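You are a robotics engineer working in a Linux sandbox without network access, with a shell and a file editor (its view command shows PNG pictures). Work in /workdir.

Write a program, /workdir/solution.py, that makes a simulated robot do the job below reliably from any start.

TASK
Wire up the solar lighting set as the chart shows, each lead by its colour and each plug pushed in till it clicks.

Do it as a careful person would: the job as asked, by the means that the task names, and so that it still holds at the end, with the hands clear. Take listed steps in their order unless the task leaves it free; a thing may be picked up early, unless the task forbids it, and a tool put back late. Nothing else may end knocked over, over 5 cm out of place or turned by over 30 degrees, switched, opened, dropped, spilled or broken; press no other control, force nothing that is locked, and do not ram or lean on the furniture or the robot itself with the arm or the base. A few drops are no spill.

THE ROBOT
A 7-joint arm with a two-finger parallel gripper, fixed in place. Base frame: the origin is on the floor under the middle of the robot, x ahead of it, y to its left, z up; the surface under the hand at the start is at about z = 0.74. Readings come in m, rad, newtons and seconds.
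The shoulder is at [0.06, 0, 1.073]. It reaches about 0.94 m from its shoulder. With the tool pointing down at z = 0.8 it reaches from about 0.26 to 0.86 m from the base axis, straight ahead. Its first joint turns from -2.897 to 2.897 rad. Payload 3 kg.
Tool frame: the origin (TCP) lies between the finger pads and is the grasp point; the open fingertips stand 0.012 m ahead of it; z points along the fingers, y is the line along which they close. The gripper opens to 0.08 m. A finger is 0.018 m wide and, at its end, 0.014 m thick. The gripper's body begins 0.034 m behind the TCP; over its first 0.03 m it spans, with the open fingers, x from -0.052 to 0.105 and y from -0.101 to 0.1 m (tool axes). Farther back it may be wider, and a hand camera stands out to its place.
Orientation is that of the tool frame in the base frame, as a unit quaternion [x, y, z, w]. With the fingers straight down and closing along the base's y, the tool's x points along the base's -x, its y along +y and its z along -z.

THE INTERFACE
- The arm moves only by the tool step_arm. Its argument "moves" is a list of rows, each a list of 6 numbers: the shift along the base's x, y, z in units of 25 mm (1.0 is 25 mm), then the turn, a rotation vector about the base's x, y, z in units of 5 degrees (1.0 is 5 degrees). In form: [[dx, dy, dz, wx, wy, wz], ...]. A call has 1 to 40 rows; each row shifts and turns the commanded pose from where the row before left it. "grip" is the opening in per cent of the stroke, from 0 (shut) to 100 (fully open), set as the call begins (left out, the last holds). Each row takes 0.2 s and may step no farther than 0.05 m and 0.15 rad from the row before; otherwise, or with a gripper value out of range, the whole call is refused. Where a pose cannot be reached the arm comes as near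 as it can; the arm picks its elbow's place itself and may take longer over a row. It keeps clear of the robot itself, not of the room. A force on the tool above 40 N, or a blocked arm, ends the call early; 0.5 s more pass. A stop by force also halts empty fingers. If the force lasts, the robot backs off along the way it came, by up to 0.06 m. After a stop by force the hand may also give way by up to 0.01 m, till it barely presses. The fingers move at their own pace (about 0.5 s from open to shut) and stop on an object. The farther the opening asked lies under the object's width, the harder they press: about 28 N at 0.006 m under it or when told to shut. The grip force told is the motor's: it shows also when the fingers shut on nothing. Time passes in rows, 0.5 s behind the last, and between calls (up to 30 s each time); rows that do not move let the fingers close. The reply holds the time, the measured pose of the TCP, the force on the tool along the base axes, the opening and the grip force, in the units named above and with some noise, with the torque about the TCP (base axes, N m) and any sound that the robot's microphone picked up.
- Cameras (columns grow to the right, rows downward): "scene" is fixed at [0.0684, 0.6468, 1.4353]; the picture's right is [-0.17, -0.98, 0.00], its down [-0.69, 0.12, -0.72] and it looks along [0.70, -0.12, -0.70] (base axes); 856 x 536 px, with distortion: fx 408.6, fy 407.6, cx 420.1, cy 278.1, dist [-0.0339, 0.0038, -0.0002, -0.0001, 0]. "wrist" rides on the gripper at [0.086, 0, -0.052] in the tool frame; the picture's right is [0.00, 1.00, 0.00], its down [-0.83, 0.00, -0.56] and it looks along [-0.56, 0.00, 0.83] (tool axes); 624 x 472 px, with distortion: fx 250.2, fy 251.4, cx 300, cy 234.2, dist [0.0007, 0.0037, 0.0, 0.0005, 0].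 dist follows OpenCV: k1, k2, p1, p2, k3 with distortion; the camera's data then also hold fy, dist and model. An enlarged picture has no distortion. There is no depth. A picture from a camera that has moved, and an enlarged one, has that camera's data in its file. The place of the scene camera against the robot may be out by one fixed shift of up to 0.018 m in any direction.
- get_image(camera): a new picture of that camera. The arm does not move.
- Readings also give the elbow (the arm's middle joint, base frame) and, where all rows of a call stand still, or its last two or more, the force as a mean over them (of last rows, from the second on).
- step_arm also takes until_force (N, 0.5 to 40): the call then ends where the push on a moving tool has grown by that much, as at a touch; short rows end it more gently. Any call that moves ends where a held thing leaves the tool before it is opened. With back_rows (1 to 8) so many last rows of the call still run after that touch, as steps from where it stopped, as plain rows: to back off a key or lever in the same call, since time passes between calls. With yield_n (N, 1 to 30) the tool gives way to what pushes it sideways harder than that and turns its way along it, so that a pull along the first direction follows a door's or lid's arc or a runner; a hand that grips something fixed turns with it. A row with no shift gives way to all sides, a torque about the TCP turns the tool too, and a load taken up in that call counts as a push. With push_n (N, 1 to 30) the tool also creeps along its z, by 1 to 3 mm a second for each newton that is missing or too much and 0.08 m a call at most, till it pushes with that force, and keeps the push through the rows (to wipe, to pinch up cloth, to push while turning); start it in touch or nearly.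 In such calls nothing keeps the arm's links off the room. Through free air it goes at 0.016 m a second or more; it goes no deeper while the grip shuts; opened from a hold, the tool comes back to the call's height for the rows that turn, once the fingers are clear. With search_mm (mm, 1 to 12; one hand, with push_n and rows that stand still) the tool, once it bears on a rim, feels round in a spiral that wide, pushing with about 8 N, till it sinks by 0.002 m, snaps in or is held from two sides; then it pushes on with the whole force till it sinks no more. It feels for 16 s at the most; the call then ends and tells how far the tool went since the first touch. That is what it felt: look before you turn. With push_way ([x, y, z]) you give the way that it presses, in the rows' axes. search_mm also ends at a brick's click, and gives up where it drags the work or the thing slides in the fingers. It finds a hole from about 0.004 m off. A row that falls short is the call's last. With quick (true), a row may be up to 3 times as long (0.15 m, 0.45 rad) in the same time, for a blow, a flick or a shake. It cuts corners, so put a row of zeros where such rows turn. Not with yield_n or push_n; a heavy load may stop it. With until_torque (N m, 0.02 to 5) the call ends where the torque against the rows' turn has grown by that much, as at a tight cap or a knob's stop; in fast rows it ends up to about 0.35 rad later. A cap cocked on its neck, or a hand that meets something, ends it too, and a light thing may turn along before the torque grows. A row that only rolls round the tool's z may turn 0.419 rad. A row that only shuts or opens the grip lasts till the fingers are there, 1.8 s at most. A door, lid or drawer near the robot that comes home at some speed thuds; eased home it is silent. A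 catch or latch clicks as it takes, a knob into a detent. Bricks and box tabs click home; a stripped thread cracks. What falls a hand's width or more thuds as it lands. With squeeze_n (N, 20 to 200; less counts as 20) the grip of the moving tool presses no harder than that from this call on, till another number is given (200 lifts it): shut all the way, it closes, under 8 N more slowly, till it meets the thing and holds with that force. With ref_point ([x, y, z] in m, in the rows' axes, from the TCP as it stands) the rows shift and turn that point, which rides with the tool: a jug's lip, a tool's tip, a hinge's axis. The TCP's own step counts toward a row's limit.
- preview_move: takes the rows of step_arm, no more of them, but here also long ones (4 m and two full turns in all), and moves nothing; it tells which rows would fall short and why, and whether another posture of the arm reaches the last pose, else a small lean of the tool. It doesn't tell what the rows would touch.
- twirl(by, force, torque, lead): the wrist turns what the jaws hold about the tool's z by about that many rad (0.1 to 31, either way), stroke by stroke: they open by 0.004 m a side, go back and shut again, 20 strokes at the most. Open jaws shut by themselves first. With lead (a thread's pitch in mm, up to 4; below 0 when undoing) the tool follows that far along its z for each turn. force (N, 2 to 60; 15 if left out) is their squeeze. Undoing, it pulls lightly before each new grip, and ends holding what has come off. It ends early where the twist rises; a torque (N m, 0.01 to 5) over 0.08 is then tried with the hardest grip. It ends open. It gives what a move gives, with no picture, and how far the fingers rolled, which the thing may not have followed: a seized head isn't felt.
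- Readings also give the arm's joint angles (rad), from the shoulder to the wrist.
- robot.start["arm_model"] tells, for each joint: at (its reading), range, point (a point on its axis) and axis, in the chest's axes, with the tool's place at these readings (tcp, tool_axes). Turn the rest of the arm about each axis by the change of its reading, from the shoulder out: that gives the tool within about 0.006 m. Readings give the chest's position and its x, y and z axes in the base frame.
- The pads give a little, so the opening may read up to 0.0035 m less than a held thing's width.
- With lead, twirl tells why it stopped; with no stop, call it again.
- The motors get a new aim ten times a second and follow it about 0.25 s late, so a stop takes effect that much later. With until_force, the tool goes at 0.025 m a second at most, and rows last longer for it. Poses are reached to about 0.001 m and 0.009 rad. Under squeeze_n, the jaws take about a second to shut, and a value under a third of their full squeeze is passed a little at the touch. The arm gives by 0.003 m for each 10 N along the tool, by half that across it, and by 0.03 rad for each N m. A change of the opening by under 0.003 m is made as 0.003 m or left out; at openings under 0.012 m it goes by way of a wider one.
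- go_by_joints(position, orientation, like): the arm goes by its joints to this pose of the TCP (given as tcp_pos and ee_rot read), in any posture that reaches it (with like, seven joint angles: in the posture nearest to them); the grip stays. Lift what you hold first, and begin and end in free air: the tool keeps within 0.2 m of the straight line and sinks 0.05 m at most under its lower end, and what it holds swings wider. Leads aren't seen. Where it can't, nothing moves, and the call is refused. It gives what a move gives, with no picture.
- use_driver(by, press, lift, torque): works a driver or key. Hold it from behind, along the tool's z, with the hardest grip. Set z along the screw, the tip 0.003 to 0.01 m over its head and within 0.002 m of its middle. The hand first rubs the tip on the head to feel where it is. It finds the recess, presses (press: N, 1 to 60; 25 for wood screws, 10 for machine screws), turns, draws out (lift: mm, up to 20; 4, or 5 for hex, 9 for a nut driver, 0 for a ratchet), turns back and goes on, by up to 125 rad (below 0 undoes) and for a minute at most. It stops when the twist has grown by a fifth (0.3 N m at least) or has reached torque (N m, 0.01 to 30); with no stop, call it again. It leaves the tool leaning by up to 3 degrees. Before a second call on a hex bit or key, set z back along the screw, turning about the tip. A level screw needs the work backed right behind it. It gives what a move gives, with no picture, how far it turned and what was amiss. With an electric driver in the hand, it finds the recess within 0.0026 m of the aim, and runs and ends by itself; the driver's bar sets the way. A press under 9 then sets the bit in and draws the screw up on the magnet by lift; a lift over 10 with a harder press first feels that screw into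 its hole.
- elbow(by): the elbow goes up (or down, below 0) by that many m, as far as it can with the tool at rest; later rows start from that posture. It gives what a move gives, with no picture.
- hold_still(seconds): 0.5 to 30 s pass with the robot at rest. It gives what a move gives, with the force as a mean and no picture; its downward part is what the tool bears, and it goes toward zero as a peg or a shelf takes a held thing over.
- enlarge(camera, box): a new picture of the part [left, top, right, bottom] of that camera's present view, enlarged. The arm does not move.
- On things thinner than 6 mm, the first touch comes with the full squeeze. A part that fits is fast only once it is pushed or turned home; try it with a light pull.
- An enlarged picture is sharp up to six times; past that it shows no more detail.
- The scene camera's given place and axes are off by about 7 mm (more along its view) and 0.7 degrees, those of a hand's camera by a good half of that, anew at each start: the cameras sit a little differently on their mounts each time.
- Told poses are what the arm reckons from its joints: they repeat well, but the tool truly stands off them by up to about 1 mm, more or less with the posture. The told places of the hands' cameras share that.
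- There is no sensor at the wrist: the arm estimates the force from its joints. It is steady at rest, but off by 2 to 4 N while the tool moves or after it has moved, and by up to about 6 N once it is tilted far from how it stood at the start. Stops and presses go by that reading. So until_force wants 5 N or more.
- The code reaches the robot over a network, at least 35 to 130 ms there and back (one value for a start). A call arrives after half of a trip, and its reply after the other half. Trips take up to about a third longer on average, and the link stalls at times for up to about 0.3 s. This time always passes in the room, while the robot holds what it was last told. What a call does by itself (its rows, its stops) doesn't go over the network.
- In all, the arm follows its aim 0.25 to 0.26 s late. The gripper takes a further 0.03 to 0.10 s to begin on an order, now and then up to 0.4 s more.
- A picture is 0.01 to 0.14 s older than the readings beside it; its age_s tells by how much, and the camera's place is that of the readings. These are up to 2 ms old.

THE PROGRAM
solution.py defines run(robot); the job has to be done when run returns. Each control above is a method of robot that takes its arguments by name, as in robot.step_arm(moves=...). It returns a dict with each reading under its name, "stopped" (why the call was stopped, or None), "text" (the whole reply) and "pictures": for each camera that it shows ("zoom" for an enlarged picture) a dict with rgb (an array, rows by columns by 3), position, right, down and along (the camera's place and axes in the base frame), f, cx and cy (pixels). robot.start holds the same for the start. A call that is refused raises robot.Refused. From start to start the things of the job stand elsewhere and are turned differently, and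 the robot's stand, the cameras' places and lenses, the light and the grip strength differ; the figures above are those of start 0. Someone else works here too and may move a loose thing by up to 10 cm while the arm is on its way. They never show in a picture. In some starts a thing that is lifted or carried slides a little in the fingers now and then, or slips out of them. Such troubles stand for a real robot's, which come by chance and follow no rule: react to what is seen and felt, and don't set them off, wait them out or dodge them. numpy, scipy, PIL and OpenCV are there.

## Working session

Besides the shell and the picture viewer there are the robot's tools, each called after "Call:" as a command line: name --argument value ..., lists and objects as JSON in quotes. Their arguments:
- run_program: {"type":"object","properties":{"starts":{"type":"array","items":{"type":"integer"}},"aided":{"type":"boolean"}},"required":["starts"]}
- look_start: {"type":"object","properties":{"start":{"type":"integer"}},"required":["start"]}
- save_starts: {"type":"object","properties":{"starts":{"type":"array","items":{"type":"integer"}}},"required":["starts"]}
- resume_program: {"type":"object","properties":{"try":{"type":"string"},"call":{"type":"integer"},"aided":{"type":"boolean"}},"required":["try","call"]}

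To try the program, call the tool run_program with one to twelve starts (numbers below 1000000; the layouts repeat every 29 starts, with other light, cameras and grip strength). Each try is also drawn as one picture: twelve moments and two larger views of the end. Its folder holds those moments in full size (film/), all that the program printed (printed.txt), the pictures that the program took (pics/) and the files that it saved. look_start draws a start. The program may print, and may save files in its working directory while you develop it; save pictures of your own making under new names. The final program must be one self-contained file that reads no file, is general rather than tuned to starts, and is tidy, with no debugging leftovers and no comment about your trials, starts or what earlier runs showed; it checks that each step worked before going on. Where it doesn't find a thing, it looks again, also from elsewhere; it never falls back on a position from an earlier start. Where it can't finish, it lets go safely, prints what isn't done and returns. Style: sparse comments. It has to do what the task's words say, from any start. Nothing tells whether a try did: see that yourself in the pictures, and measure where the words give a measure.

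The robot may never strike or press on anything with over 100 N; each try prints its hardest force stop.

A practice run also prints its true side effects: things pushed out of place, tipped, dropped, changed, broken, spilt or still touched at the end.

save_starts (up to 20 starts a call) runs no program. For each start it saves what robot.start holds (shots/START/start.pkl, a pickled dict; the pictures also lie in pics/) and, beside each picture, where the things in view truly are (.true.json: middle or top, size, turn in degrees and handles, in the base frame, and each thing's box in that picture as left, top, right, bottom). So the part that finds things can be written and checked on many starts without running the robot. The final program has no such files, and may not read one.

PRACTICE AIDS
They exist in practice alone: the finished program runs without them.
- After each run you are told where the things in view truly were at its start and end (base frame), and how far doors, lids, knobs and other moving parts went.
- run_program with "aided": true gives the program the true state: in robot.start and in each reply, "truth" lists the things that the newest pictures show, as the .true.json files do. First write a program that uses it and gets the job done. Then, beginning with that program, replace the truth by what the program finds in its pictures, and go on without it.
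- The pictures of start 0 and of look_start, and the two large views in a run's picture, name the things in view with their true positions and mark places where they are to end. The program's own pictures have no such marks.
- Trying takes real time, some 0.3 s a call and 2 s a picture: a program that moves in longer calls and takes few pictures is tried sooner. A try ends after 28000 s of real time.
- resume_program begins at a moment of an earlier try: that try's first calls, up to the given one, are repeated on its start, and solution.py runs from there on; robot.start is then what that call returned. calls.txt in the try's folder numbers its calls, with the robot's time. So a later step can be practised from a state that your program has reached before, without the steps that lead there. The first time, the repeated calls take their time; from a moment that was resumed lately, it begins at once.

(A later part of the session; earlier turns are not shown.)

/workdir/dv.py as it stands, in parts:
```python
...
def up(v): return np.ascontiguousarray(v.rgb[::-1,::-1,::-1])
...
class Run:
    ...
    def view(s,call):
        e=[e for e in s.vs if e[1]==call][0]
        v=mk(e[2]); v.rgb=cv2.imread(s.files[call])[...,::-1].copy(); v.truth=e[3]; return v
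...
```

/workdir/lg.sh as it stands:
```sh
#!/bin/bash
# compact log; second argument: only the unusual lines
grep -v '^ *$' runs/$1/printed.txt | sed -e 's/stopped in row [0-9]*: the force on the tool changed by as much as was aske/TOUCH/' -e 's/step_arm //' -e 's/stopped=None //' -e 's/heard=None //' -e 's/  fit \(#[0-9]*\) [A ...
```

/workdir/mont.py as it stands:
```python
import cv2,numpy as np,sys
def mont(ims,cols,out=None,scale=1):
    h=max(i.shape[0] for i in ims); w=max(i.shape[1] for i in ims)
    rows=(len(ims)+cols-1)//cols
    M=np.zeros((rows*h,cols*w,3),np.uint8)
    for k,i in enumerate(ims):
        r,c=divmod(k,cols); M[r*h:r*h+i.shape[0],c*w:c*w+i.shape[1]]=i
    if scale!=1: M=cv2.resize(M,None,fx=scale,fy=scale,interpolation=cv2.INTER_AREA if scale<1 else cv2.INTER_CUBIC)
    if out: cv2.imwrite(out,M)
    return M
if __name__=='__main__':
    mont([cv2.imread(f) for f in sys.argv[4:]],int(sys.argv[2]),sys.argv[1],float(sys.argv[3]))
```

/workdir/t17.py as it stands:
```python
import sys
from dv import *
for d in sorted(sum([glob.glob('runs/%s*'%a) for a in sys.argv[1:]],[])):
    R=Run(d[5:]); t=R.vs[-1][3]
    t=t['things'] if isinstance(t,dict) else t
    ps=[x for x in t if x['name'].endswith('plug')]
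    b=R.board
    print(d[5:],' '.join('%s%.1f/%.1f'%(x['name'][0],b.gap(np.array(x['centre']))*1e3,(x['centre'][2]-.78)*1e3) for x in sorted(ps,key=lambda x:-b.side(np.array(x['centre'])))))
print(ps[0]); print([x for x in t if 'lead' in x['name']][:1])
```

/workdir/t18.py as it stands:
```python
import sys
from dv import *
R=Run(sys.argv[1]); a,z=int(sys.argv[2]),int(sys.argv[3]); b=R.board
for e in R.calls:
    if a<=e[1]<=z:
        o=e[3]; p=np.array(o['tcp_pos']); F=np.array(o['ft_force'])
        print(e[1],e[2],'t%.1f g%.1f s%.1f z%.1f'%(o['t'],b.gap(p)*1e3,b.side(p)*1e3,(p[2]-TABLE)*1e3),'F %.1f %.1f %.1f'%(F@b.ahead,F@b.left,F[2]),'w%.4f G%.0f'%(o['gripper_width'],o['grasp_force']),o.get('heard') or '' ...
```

```bash
cd /workdir && python3 t18.py 028_start56 200 240; python3 t18.py 026_start54 255 270;  python3 t17.py 025 026 | head -30
```

```text
200 step_arm t332.8 g185.5 s104.1 z56.1 F -0.5 0.6 1.6 w0.0208 G0  
201 step_arm t334.7 g185.3 s104.6 z22.1 F -1.6 1.4 1.2 w0.0208 G0  
202 step_arm t335.4 g184.3 s104.8 z22.1 F -1.9 1.2 1.3 w0.0208 G0  
203 step_arm t337.0 g184.5 s104.4 z16.4 F -1.9 0.4 1.5 w0.0208 G0  
204 step_arm t337.9 g184.4 s104.6 z16.4 F -2.0 0.5 1.6 w0.0117 G22  
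205 step_arm t340.7 g46.2 s86.4 z48.7 F -1.2 1.0 1.9 w0.0116 G22  
206 step_arm t341.6 g38.5 s86.4 z49.2 F -1.7 0.6 1.7 w0.0116 G22  
207 step_arm t342.4 g37.6 s86.9 z50.1 F -1.7 0.7 1.7 w0.0116 G22  
208 step_arm t343.1 g38.5 s87.4 z49.0 F -1.5 0.4 1.4 w0.0116 G22  
209 step_arm t346.7 g23.9 s86.7 z48.7 F -19.1 3.0 4.0 w0.0116 G22 snap 
210 step_arm t347.4 g24.0 s86.8 z48.6 F -1.2 0.5 0.9 w0.0116 G22  
211 step_arm t348.3 g24.0 s86.9 z49.6 F -0.6 0.4 2.1 w0.0246 G0  
212 step_arm t350.5 g220.8 s86.8 z269.8 F -2.0 1.4 -0.1 w0.0246 G0  
214 step_arm t352.5 g228.0 s0.5 z381.7 F -1.2 -0.7 0.4 w0.0800 G0  
218 step_arm t356.6 g228.0 s149.6 z381.4 F -1.9 -1.3 0.1 w0.0800 G0  
221 step_arm t364.0 g184.4 s189.8 z160.8 F -0.9 -1.6 1.0 w0.0800 G0  
223 step_arm t366.4 g245.9 s214.2 z144.1 F -0.8 0.7 0.3 w0.0800 G0  
226 step_arm t369.9 g182.2 s189.5 z56.0 F -1.3 1.2 2.1 w0.0209 G0  
227 step_arm t371.8 g182.4 s189.6 z22.4 F -0.3 0.5 0.7 w0.0209 G0  
228 step_arm t372.5 g181.3 s189.7 z22.4 F -0.4 0.4 1.0 w0.0209 G0  
229 step_arm t374.1 g181.2 s189.6 z16.2 F -1.4 0.3 0.8 w0.0209 G0  
230 step_arm t375.0 g181.1 s189.6 z16.1 F -1.8 0.3 0.6 w0.0120 G22  
231 step_arm t379.1 g46.6 s164.6 z48.8 F -1.0 1.5 1.7 w0.0120 G22  
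232 step_arm t380.1 g38.4 s165.0 z49.2 F -1.4 -0.1 0.3 w0.0120 G22  
233 step_arm t383.7 g22.8 s164.7 z49.3 F -19.3 3.9 2.9 w0.0120 G22 snap 
234 step_arm t384.6 g22.9 s164.7 z49.2 F -2.0 2.2 0.3 w0.0120 G21  
235 step_arm t385.5 g22.9 s164.7 z49.2 F -1.2 1.7 0.9 w0.0250 G0  
236 step_arm t388.1 g220.8 s165.5 z271.0 F -1.4 1.0 1.4 w0.0250 G0  
238 step_arm t390.8 g227.3 s1.3 z381.1 F -0.8 -0.6 1.5 w0.0800 G0  
255 step_arm t494.0 g163.3 s-39.0 z22.2 F 2.6 -1.1 0.1 w0.0208 G0  
256 step_arm t494.9 g162.5 s-39.4 z22.7 F 2.4 -0.0 -0.8 w0.0208 G0  
257 step_arm t495.7 g161.3 s-39.2 z21.4 F 3.0 -0.2 -1.0 w0.0208 G0  
258 step_arm t497.3 g162.2 s-39.3 z15.9 F 2.9 -0.6 -0.3 w0.0208 G0  
259 step_arm t498.7 g162.1 s-39.2 z15.9 F 2.9 -0.6 -0.3 w0.0120 G25  
260 step_arm t501.6 g46.0 s-103.8 z48.8 F 2.3 0.1 0.1 w0.0120 G24  
261 step_arm t502.6 g37.7 s-104.0 z47.8 F 1.3 2.0 0.6 w0.0120 G25  
262 step_arm t503.5 g37.9 s-103.9 z49.7 F 1.3 0.4 0.6 w0.0120 G25  
263 step_arm t504.3 g37.7 s-103.1 z49.6 F 0.8 0.4 1.0 w0.0120 G25  
264 step_arm t508.3 g22.6 s-104.2 z49.1 F -0.2 -1.6 -0.8 w0.0120 G25 snap stopped in row 15: the force on the tool
265 step_arm t509.1 g22.8 s-104.0 z48.9 F 0.6 -2.1 -0.2 w0.0120 G25  
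266 step_arm t510.2 g22.6 s-103.0 z48.8 F 1.2 -0.6 1.9 w0.0248 G0  
267 step_arm t512.7 g219.5 s-103.7 z270.7 F 0.8 1.2 0.3 w0.0248 G0  
269 step_arm t514.9 g225.5 s1.3 z382.1 F -0.2 -0.9 0.4 w0.0792 G0  
025_start37 y12.6/0.0 y12.6/0.0 y12.6/0.0 y12.6/0.0 r12.6/0.0 w12.6/0.0 r12.7/-1.0 w12.7/-1.0 w12.7/0.0 w12.7/0.0
026_start44 y13.1/0.0 y13.2/0.0 y13.2/0.0 y13.3/0.0 r13.4/-1.0 w13.4/0.0 r13.5/0.0 w13.6/0.0 w13.7/0.0 w13.7/0.0
026_start45 y13.4/0.0 y13.3/0.0 y13.3/0.0 y13.2/0.0 r13.2/0.0 w13.1/0.0 r13.0/0.0 w12.9/0.0 w12.9/0.0 w12.8/0.0
026_start47 y13.8/0.0 y13.8/0.0 y13.8/0.0 y13.7/0.0 r13.7/0.0 w13.7/0.0 r13.7/0.0 w13.6/0.0 w13.6/0.0 w13.6/0.0
026_start48 y14.2/0.0 y14.0/0.0 y14.0/0.0 y13.8/-1.0 r13.7/0.0 w13.6/0.0 r13.5/0.0 w13.3/0.0 w13.2/0.0 w13.1/0.0
026_start52 y13.0/0.0 y13.0/0.0 y13.0/0.0 y12.9/0.0 r12.9/0.0 w12.9/0.0 r12.9/0.0 w12.8/0.0 w12.8/0.0 w12.8/-1.0
026_start54 y14.0/0.0 y14.0/0.0 y14.0/0.0 y14.0/0.0 r14.7/-1.0 w15.4/0.0 r14.0/0.0 w14.0/0.0 w14.0/0.0 w14.0/0.0
026_start55 y13.4/0.0 y13.3/-1.0 y13.3/-1.0 y13.2/0.0 r13.2/0.0 w13.2/0.0 r13.1/0.0 w13.8/-1.0 w13.1/0.0 w13.7/-1.0
026_start56 y14.4/0.0 y14.3/0.0 y14.3/-1.0 y14.2/0.0 r14.2/0.0 r14.1/0.0 w139.1/-34.0 w14.1/0.0 w14.0/-1.0 w14.0/-1.0
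026_start57 y13.2/0.0 y13.3/-1.0 y13.3/-1.0 y13.4/0.0 r13.4/0.0 w13.5/0.0 r13.5/0.0 w13.6/0.0 w13.7/0.0 w13.7/-1.0
026_start58 y13.5/-1.0 y13.6/0.0 y13.7/0.0 y13.8/0.0 r13.9/0.0 w13.9/0.0 r14.1/0.0 w14.2/0.0 w14.3/-1.0 w15.4/-1.0
026_start60 y13.9/0.0 y13.9/-1.0 y13.8/-1.0 y13.8/-1.0 r13.8/0.0 w13.8/0.0 r13.8/0.0 w13.8/-1.0 w13.8/-1.0 w13.8/0.0
026_start70 y13.8/0.0 y13.8/0.0 y13.7/0.0 y13.7/0.0 r13.7/0.0 w13.7/-1.0 r13.7/0.0 w13.6/0.0 w13.6/0.0 w13.6/0.0
{'name': 'yellow plug', 'centre': [0.726, 0.168, 0.78], 'size': [0.013, 0.013, 0.048], 'yaw': -91.0, 'tilt': 91, 'foot_top_z': [0.771, 0.788]}
[{'name': 'yellow lead', 'centre': [0.624, 0.132, 0.76], 'corners': [[0.703, 0.168, 0.779], [0.576, 0.167, 0.746], [0.579, 0.099, 0.757], [0.703, 0.09, 0.78]], 'top_z': 0.78}]
```

```bash
cd /workdir && cat sv.py; python3 sv.py 028_start84 300 325
```

```text
# sv.py run a b : survey plans between calls (real colours)
import sys
from dv import *
ims=[]
args=sys.argv[1:]
while args:
    R=Run(args[0]); a,b=int(args[1]),int(args[2]); args=args[3:]
    for e in R.surveys:
        if a<=e[1]<=b:
            B=R.board; vs=[R.view(e[1]-1),R.view(e[1])]; S=.0016
            pts=grid(B.at(-.03,.46,.0065),-B.left,-B.ahead,np.arange(0,.92,S),np.arange(0,.5,S))
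            im=np.maximum(*[cv2.GaussianBlur(v.sample(pts),(0,0),.5) for v in vs]); im=np.ascontiguousarray((im*100/R.cloth[1]).clip(0,255).astype(np.uint8)[...,::-1])
            eye=vs[0].place
            def px(p):
                p=eye+(p-eye)*((TABLE+.0065-eye[2])/(p-eye)[...,2])[...,None]
                return np.round(np.stack([(.46-B.side(p))/S,(B.gap(p)+.03)/S],-1)).astype(np.int32)
            for p in survey_plugs(e):
                if p.loose_ends():
                    cv2.arrowedLine(im,tuple(px(p.at(.028))),tuple(px(p.front)),(255,0,0),1,tipLength=.3); cv2.polylines(im,[px(p.cable)],False,(255,0,0),1)
            cv2.putText(im,'%s #%d'%(R.dir[5:],e[1]),(5,305),0,.6,(255,255,255),1); ims.append(im)
mont(ims,3 if len(ims)>4 else 2,'tmp/b.png',.9 if len(ims)>4 else 1)
print(len(ims))
2
```

View /workdir/tmp/b.png

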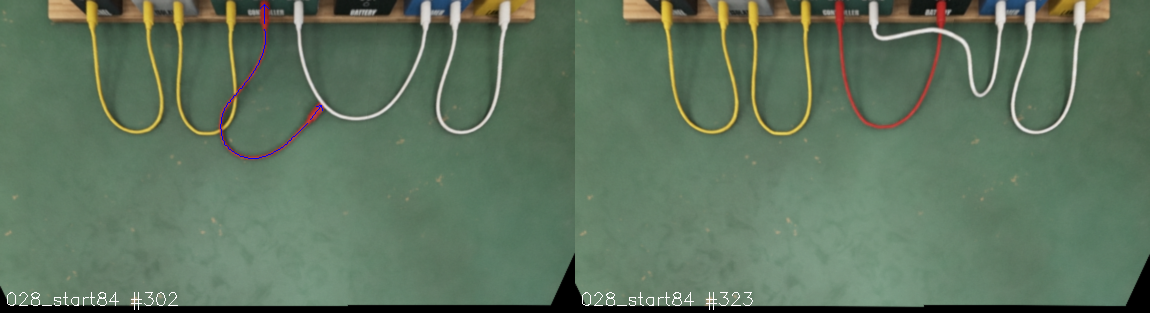

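```bash
cd /workdir && cat dv.py; ls runs/028_start84/film; grep -l pop runs/*/printed.txt
```

```text
import pickle,glob,numpy as np,cv2
from mont import mont
np.set_printoptions(linewidth=200,suppress=True,precision=4)
for _f in sorted(glob.glob('src/[a-y]_*.py')): exec(compile(open(_f).read(),_f,'exec'))
def mk(d):
    v=View.__new__(View); v.__dict__.update(d); return v
def views(run):
    o=pickle.load(open(glob.glob('runs/%s*/views.pkl'%run)[0],'rb'))
    return {k:(mk(d) if isinstance(d,dict) else d) for k,d in o.items()}
def up(v): return np.ascontiguousarray(v.rgb[::-1,::-1,::-1])
import os,json
class Run:
    def __init__(s,name):
        s.dir=sorted(glob.glob('runs/%s'%name))[-1]
        s.log=pickle.load(open(s.dir+'/log.pkl','rb'))
        s.vs=[e for e in s.log if e[0]=='view']
        fs=sorted(glob.glob(s.dir+'/pics/*.png'),key=lambda f:int(os.path.basename(f).split('_')[0]))
        fs=[f for f in fs if not os.path.basename(f).startswith('000')]
        s.files=dict(zip([e[1] for e in s.vs],fs)); assert len(fs)==len(s.vs),(len(fs),len(s.vs))
        b=[e for e in s.log if e[0]=='board']
        if b:
            s.board=Board.__new__(Board); s.board.__dict__.update(b[0][1]); s.mount,s.cloth,s.wires=b[0][2:5]
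        s.calls=[e for e in s.log if e[0]=='call']
        s.surveys=[e for e in s.log if e[0]=='survey']; s.fits=[e for e in s.log if e[0]=='fit']
    def view(s,call):
        e=[e for e in s.vs if e[1]==call][0]
        v=mk(e[2]); v.rgb=cv2.imread(s.files[call])[...,::-1].copy(); v.truth=e[3]; return v
    def plan(s,call):
        return Plan([s.view(call-1),s.view(call)],s.board,s.cloth)
def draw_plan(P,plugs):
    s=P.layers
    im=(s['yellow'][...,None]*[0,255,255]+s['red'][...,None]*[0,0,255]+s['white'][...,None]*[255,200,200]).clip(0,255).astype(np.uint8)//3*2
    px=lambda p:np.round(((P.flatten(p)-P.origin)@P.frame.T/P.PIXEL)[...,::-1]).astype(np.int32)
    for p in plugs:
        cv2.arrowedLine(im,tuple(px(p.at(.028))),tuple(px(p.front)),(0,255,0),1,tipLength=.3)
        if p.cable is not None: cv2.polylines(im,[px(p.cable)],False,(255,0,0),1)
    return np.ascontiguousarray(im[:400,::-1][:,160:1160])
def draw_fit(v,p,crop=None):
    im=v.rgb.copy()
    pl,n,sc=outline(p,v)
    for q in v.project(body_points(p,pl,PLUG_RADIUS)): cv2.circle(im,tuple(np.round(q*8).astype(int)),8,(0,255,255),-1,cv2.LINE_AA,3)
    if crop:
        c=np.round(v.project(p.at(.014))).astype(int); x=int(np.clip(c[0]-crop,0,624-2*crop)); y=int(np.clip(c[1]-crop,0,472-2*crop))
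        im=im[y:y+2*crop,x:x+2*crop]
    return np.ascontiguousarray(im[::-1,::-1,::-1])

def survey_plugs(e):
    ps=[Plug(*p) for p in e[3]]
    for k,p in enumerate(ps): p.cable=e[4][k]; p.doubt=e[5][k]; p.mate=ps[k^1]
    return ps
00_0s.png
01_25s.png
02_55s.png
03_78s.png
04_103s.png
05_134s.png
06_187s.png
07_234s.png
08_301s.png
09_376s.png
10_472s.png
11_558s.png
runs/013_start1/printed.txt
runs/022_start31/printed.txt
```

```bash
cd /workdir && python3 - <<'E'
from dv import *
R=Run('028_start84')
ims=[up(R.view(c)) for c in (304,306)]
R=Run('028_start71')
print([e[1] for e in R.vs][-30:])
for c in [e[1] for e in R.vs if 280<e[1]<312][-2:]: ims.append(up(R.view(c)))
mont(ims,2,'tmp/a.png',.9)
E
./lg.sh 028_start71 | sed -n '/#2[6-9][0-9]/,$p' | head -60; python3 sv.py 028_start71 280 350
```

```text
[172, 173, 175, 177, 194, 195, 197, 199, 217, 218, 220, 222, 239, 240, 242, 244, 341, 342, 344, 346, 364, 365, 367, 369, 385, 386, 388, 390, 406, 407]
1
```

```bash
cd /workdir && ./lg.sh 028_start71 | tail -42; python3 t18.py 028_start71 244 338 | head -100; python3 - <<'E'
from dv import *
R=Run('028_start84')
ims=[up(R.view(c)) for c in (304,306)]
R=Run('028_start71')
for c in (242,244,344,346): ims.append(up(R.view(c)))
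mont(ims,3,'tmp/a.png',.8)
E
python3 sv.py 028_start71 215 370
```

```text
  grasp #118 g82 s349 z16 y22 w=0.0120 
  insert #123 0 True w=0.0120 tilt 31.5
survey #129 t=189 seated=0189 n=10 
  found #134 ahead -0.0 left -1.5 up 0.0 yaw 0
  grasp #139 g239 s-60 z13 y67 w=0.0032 
  cable #146 Y True g241 s-59 z13 y67 -> g398 s200 z17 y90 top 262
survey #152 t=246 seated=0189 n=10 
  found #157 ahead -1.0 left -0.1 up 0.0 yaw 0
  grasp #162 g204 s49 z13 y-7 w=0.0035 
  cable #169 R True g203 s49 z13 y-7 -> g392 s-189 z17 y-61 top 316
survey #173 t=303 seated=0189 n=10 
 fit #177 W[g64.6 s9.7 z7.2 y-37.0 p-0.3] q=0.89 err(fwd -0.5 lat 0.4 z 0.3 yaw -0.0) tilt 90
  grasp #183 g84 s24 z16 y-37 w=0.0115 
  insert #189 5 True w=0.0115 tilt 31.3
survey #195 t=334 seated=01589 n=10 
 fit #199 W[g109.8 s-71.3 z7.0 y-34.1 p-0.3] q=0.99 err(fwd -0.1 lat 0.3 z 0.1 yaw -0.1) tilt 90
  grasp #207 g130 s-58 z16 y-34 w=0.0120 
  insert #212 7 True w=0.0120 tilt 31.5
survey #218 t=367 seated=015789 n=10 
 fit #222 R[g190.4 s-83.8 z5.6 y13.3 p-0.5] q=0.87 err(fwd 0.0 lat 0.3 z -1.2 yaw 0.3) tilt 90
  grasp #228 g214 s-89 z16 y13 w=0.0115 
  insert #234 4 True w=0.0115 tilt 31.4
survey #240 t=402 seated=0145789 n=10 
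 fit #244 R[g225.6 s-163.5 z6.4 y-85.5 p-15.8] q=0.99 err(fwd -0.6 lat 0.7 z 0.6 yaw -1.5) tilt 74
  grasp #251 g227 s-143 z22 y-86 w=0.0118 
  insert #333 6 False w=0.0118 tilt 31.3
  PUT DOWN #334
survey #342 t=557 seated=0145789 n=10 
 fit #346 R[g77.1 s-117.6 z8.8 y-9.8 p-5.9] q=0.84 err(fwd -1.5 lat -0.7 z 2.4 yaw 1.1) tilt 85
  grasp #353 g100 s-114 z18 y-10 w=0.0118 
  insert #359 6 True w=0.0118 tilt 31.7
survey #365 t=589 seated=01456789 n=10 
 fit #369 Y[g212.6 s177.0 z7.2 y5.7 p-0.9] q=0.87 err(fwd -1.3 lat 0.2 z 1.4 yaw -0.3) tilt 90
  grasp #375 g236 s175 z16 y6 w=0.0115 
  insert #380 3 True w=0.0115 tilt 31.7
survey #386 t=621 seated=013456789 n=10 
 fit #390 Y[g226.0 s256.8 z5.0 y90.9 p-0.1] q=0.95 err(fwd -0.5 lat -0.9 z -1.9 yaw -0.1) tilt 90
  grasp #396 g226 s233 z16 y91 w=0.0120 
  insert #401 2 True w=0.0120 tilt 31.7
survey #407 t=656 seated=0123456789 n=10 
All five leads are wired as the chart shows.
END seated [0, 1, 2, 3, 4, 5, 6, 7, 8, 9] calls 407 real 932
246 step_arm t414.4 g226.0 s-142.5 z61.4 F -1.8 1.1 -0.7 w0.0208 G0  
247 step_arm t416.4 g225.8 s-143.0 z27.9 F -1.2 0.4 0.9 w0.0208 G0  
248 step_arm t417.1 g227.1 s-142.0 z27.9 F -1.3 -0.6 1.4 w0.0208 G0  
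249 step_arm t417.9 g227.5 s-143.4 z28.1 F -1.9 -0.2 0.6 w0.0208 G0  
250 step_arm t419.4 g227.7 s-143.4 z22.2 F -2.3 -0.0 -0.3 w0.0208 G0  
251 step_arm t420.4 g227.7 s-143.5 z22.2 F -2.7 -0.4 -0.2 w0.0118 G28  
252 step_arm t425.5 g47.3 s-115.9 z50.0 F -0.6 -1.0 0.9 w0.0115 G28  
253 step_arm t426.5 g38.6 s-115.7 z49.4 F -0.6 -0.1 0.5 w0.0115 G28  
254 step_arm t427.2 g38.1 s-114.3 z49.5 F -0.6 -0.5 0.4 w0.0115 G28  
255 step_arm t428.0 g37.0 s-115.1 z49.6 F -1.5 -0.9 0.1 w0.0115 G28  
256 step_arm t431.5 g22.2 s-115.7 z48.6 F -20.6 0.4 -0.2 w0.0118 G28  
257 step_arm t432.3 g22.3 s-114.7 z50.2 F -1.2 -0.6 0.8 w0.0118 G28  
258 step_arm t433.6 g27.6 s-114.7 z51.8 F -0.1 0.1 0.4 w0.0118 G28  
259 step_arm t435.8 g18.6 s-114.6 z51.2 F -7.4 1.4 0.2 w0.0118 G27  
260 step_arm t436.5 g18.7 s-114.5 z51.3 F -1.8 0.3 -1.1 w0.0118 G28  
261 step_arm t438.5 g27.4 s-114.4 z47.8 F -1.2 -1.2 1.6 w0.0118 G28  
262 step_arm t440.6 g21.6 s-115.2 z47.1 F -17.0 2.8 1.1 w0.0118 G28  
263 step_arm t441.4 g21.7 s-115.2 z47.9 F -1.6 -0.3 -0.2 w0.0118 G28  
264 step_arm t442.7 g37.4 s-115.0 z50.2 F 0.9 -1.9 -0.3 w0.0118 G28  
265 step_arm t443.5 g37.5 s-115.2 z47.0 F 0.3 -0.8 1.0 w0.0118 G28  
266 step_arm t444.2 g37.9 s-114.4 z45.7 F 1.0 -0.6 0.1 w0.0118 G28  
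267 step_arm t445.0 g37.5 s-114.0 z47.0 F 0.3 -0.4 -0.4 w0.0118 G28  
268 step_arm t448.5 g21.8 s-114.5 z46.9 F -18.0 3.1 1.2 w0.0118 G28  
269 step_arm t449.3 g21.8 s-114.5 z46.8 F -1.2 -0.9 0.2 w0.0118 G29  
270 step_arm t450.8 g27.4 s-114.9 z50.9 F -0.5 -1.6 0.4 w0.0118 G28  
271 step_arm t453.0 g18.7 s-114.5 z50.6 F -8.4 -0.1 3.0 w0.0118 G28  
272 step_arm t453.7 g19.3 s-114.5 z50.5 F -2.8 -1.3 1.4 w0.0118 G28  
273 step_arm t455.7 g27.4 s-114.4 z46.7 F 0.4 -0.6 0.8 w0.0118 G28  
274 step_arm t457.9 g21.6 s-114.8 z45.8 F -17.0 2.8 1.6 w0.0118 G28  
275 step_arm t458.6 g21.5 s-114.8 z46.8 F -0.6 0.4 -0.4 w0.0118 G28  
276 step_arm t459.9 g38.0 s-114.9 z47.0 F -0.4 -0.4 0.8 w0.0118 G28  
277 step_arm t460.9 g37.5 s-115.0 z52.7 F 0.7 -0.3 0.9 w0.0118 G29  
278 step_arm t464.4 g18.2 s-114.2 z52.9 F -7.1 -0.1 1.5 w0.0118 G28  
279 step_arm t465.2 g18.2 s-114.2 z52.8 F -1.3 -1.6 0.1 w0.0118 G28  
280 step_arm t467.0 g27.8 s-115.0 z53.8 F -0.1 -0.7 -0.9 w0.0118 G28  
281 step_arm t469.1 g18.7 s-114.5 z53.8 F -8.1 0.2 1.7 w0.0118 G28  
282 step_arm t469.9 g19.2 s-114.4 z53.8 F -2.3 -2.0 0.2 w0.0118 G28  
283 step_arm t471.8 g28.0 s-114.4 z49.1 F 0.0 -1.8 0.0 w0.0118 G28  
284 step_arm t473.9 g21.3 s-115.4 z48.4 F -15.6 1.5 0.9 w0.0118 G28  
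285 step_arm t474.7 g21.5 s-114.1 z49.3 F -0.3 -1.4 -0.4 w0.0118 G28  
286 step_arm t476.1 g38.5 s-114.5 z52.7 F -0.9 -1.3 -0.6 w0.0118 G28  
287 step_arm t476.8 g38.7 s-111.9 z49.9 F -0.4 -1.5 -0.1 w0.0118 G28  
288 step_arm t477.5 g37.5 s-111.6 z49.8 F -0.8 -1.0 -0.6 w0.0118 G28  
289 step_arm t481.1 g21.4 s-111.8 z49.1 F -15.6 1.7 1.9 w0.0118 G28  
290 step_arm t481.9 g21.5 s-111.7 z48.9 F -4.5 -0.7 0.2 w0.0118 G28  
291 step_arm t483.4 g27.4 s-112.8 z50.9 F -1.0 -1.1 -0.3 w0.0118 G28  
292 step_arm t485.6 g18.4 s-114.3 z51.7 F -7.8 -1.0 1.6 w0.0118 G28  
293 step_arm t486.3 g18.7 s-114.2 z51.7 F -4.6 -2.8 0.7 w0.0118 G28  
294 step_arm t488.2 g26.9 s-112.8 z47.6 F 0.1 -0.1 -1.4 w0.0118 G28  
295 step_arm t490.4 g21.2 s-113.4 z46.8 F -16.1 1.3 -0.6 w0.0118 G28  
296 step_arm t491.2 g21.3 s-113.3 z46.8 F -0.7 -0.6 -1.4 w0.0118 G28  
297 step_arm t492.5 g37.3 s-111.4 z49.5 F -0.7 -1.1 -1.3 w0.0118 G28  
298 step_arm t493.5 g37.5 s-117.3 z49.0 F -1.6 0.7 0.8 w0.0118 G28  
299 step_arm t494.2 g37.3 s-117.5 z50.2 F -0.8 -0.1 0.6 w0.0118 G28  
300 step_arm t495.0 g37.6 s-117.1 z48.9 F -1.4 0.4 0.7 w0.0118 G28  
301 step_arm t498.5 g21.1 s-118.0 z48.5 F -13.9 2.2 0.8 w0.0118 G28  
302 step_arm t499.3 g21.3 s-118.0 z49.7 F -1.6 0.4 0.3 w0.0118 G28  
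303 step_arm t500.8 g27.6 s-116.5 z51.3 F 0.3 -0.8 -0.1 w0.0118 G28  
304 step_arm t503.0 g18.3 s-115.0 z50.6 F -6.1 2.5 -1.4 w0.0118 G28  
305 step_arm t503.7 g19.0 s-115.0 z50.7 F -0.9 2.5 -2.3 w0.0118 G28  
306 step_arm t505.7 g27.1 s-117.1 z46.3 F -0.5 -0.9 -0.1 w0.0118 G28  
307 step_arm t507.9 g21.0 s-116.6 z46.9 F -13.9 2.3 1.2 w0.0118 G28  
308 step_arm t508.6 g21.1 s-116.5 z46.9 F -0.8 0.3 0.1 w0.0118 G28  
309 step_arm t509.9 g37.0 s-117.8 z48.8 F -0.4 -1.1 0.7 w0.0118 G28  
310 step_arm t510.9 g37.5 s-115.4 z42.8 F -0.4 -2.5 0.8 w0.0118 G28  
311 step_arm t511.6 g37.6 s-114.0 z44.1 F -0.4 -2.1 0.2 w0.0118 G28  
312 step_arm t512.4 g37.7 s-115.1 z42.9 F 0.2 -1.5 0.3 w0.0118 G28  
313 step_arm t515.9 g20.7 s-115.0 z42.8 F -13.6 0.7 1.9 w0.0118 G28  
314 step_arm t516.7 g21.1 s-115.0 z42.8 F -1.1 -1.4 0.4 w0.0118 G28  
315 step_arm t518.4 g26.8 s-114.3 z48.4 F -0.8 -1.8 1.6 w0.0118 G28  
316 step_arm t520.6 g20.6 s-114.9 z47.7 F -12.1 1.8 2.5 w0.0118 G28  
317 step_arm t521.3 g20.7 s-114.8 z47.7 F -0.3 -0.4 0.6 w0.0118 G28  
318 step_arm t523.1 g26.9 s-114.7 z43.9 F -0.4 -0.6 -0.9 w0.0118 G28  
319 step_arm t525.2 g20.6 s-114.8 z43.6 F -17.0 2.1 -0.2 w0.0118 G28  
320 step_arm t526.0 g20.8 s-114.8 z43.7 F -3.4 -0.1 -1.2 w0.0118 G28  
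321 step_arm t527.5 g37.2 s-114.7 z42.8 F -0.1 -0.4 0.8 w0.0118 G28  
322 step_arm t528.7 g38.2 s-114.5 z55.2 F -1.1 -1.1 0.2 w0.0118 G28  
323 step_arm t529.4 g36.7 s-115.2 z54.9 F -0.3 -1.4 -0.2 w0.0118 G28  
324 step_arm t530.2 g38.3 s-114.4 z55.9 F 0.1 -1.7 1.1 w0.0118 G28  
325 step_arm t533.7 g20.6 s-114.0 z55.9 F -15.1 1.2 1.3 w0.0118 G28  
326 step_arm t534.5 g20.6 s-114.0 z55.9 F -1.4 -0.8 0.1 w0.0118 G28  
327 step_arm t536.0 g27.8 s-113.8 z55.7 F -0.1 -0.1 0.3 w0.0118 G28  
328 step_arm t538.2 g20.3 s-114.3 z54.4 F -13.6 2.3 0.4 w0.0118 G28  
329 step_arm t538.9 g20.4 s-114.5 z55.3 F -0.6 -1.1 0.0 w0.0118 G28  
330 step_arm t540.7 g28.6 s-114.6 z51.1 F -0.2 -1.5 0.7 w0.0118 G28  
331 step_arm t542.8 g18.4 s-114.5 z50.3 F -3.0 0.1 -0.8 w0.0118 G28  
332 step_arm t543.5 g19.4 s-114.5 z50.3 F 0.1 0.1 -1.1 w0.0118 G28  
333 step_arm t545.1 g38.5 s-114.9 z56.2 F -1.8 -2.0 1.1 w0.0118 G28  
334 step_arm t549.0 g90.3 s-114.3 z22.5 F 0.1 -0.3 -0.2 w0.0118 G28  
335 step_arm t550.0 g90.3 s-114.3 z22.5 F 0.1 -0.3 -0.3 w0.0248 G0  
336 step_arm t550.9 g89.6 s-114.6 z35.3 F 0.1 -0.7 1.0 w0.0248 G0  
337 step_arm t552.1 g89.6 s-114.7 z35.2 F 0.3 -0.7 1.1 w0.0800 G0  
338 step_arm t554.6 g221.3 s-114.7 z270.2 F -1.6 -1.6 1.0 w0.0800 G0  
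4
```

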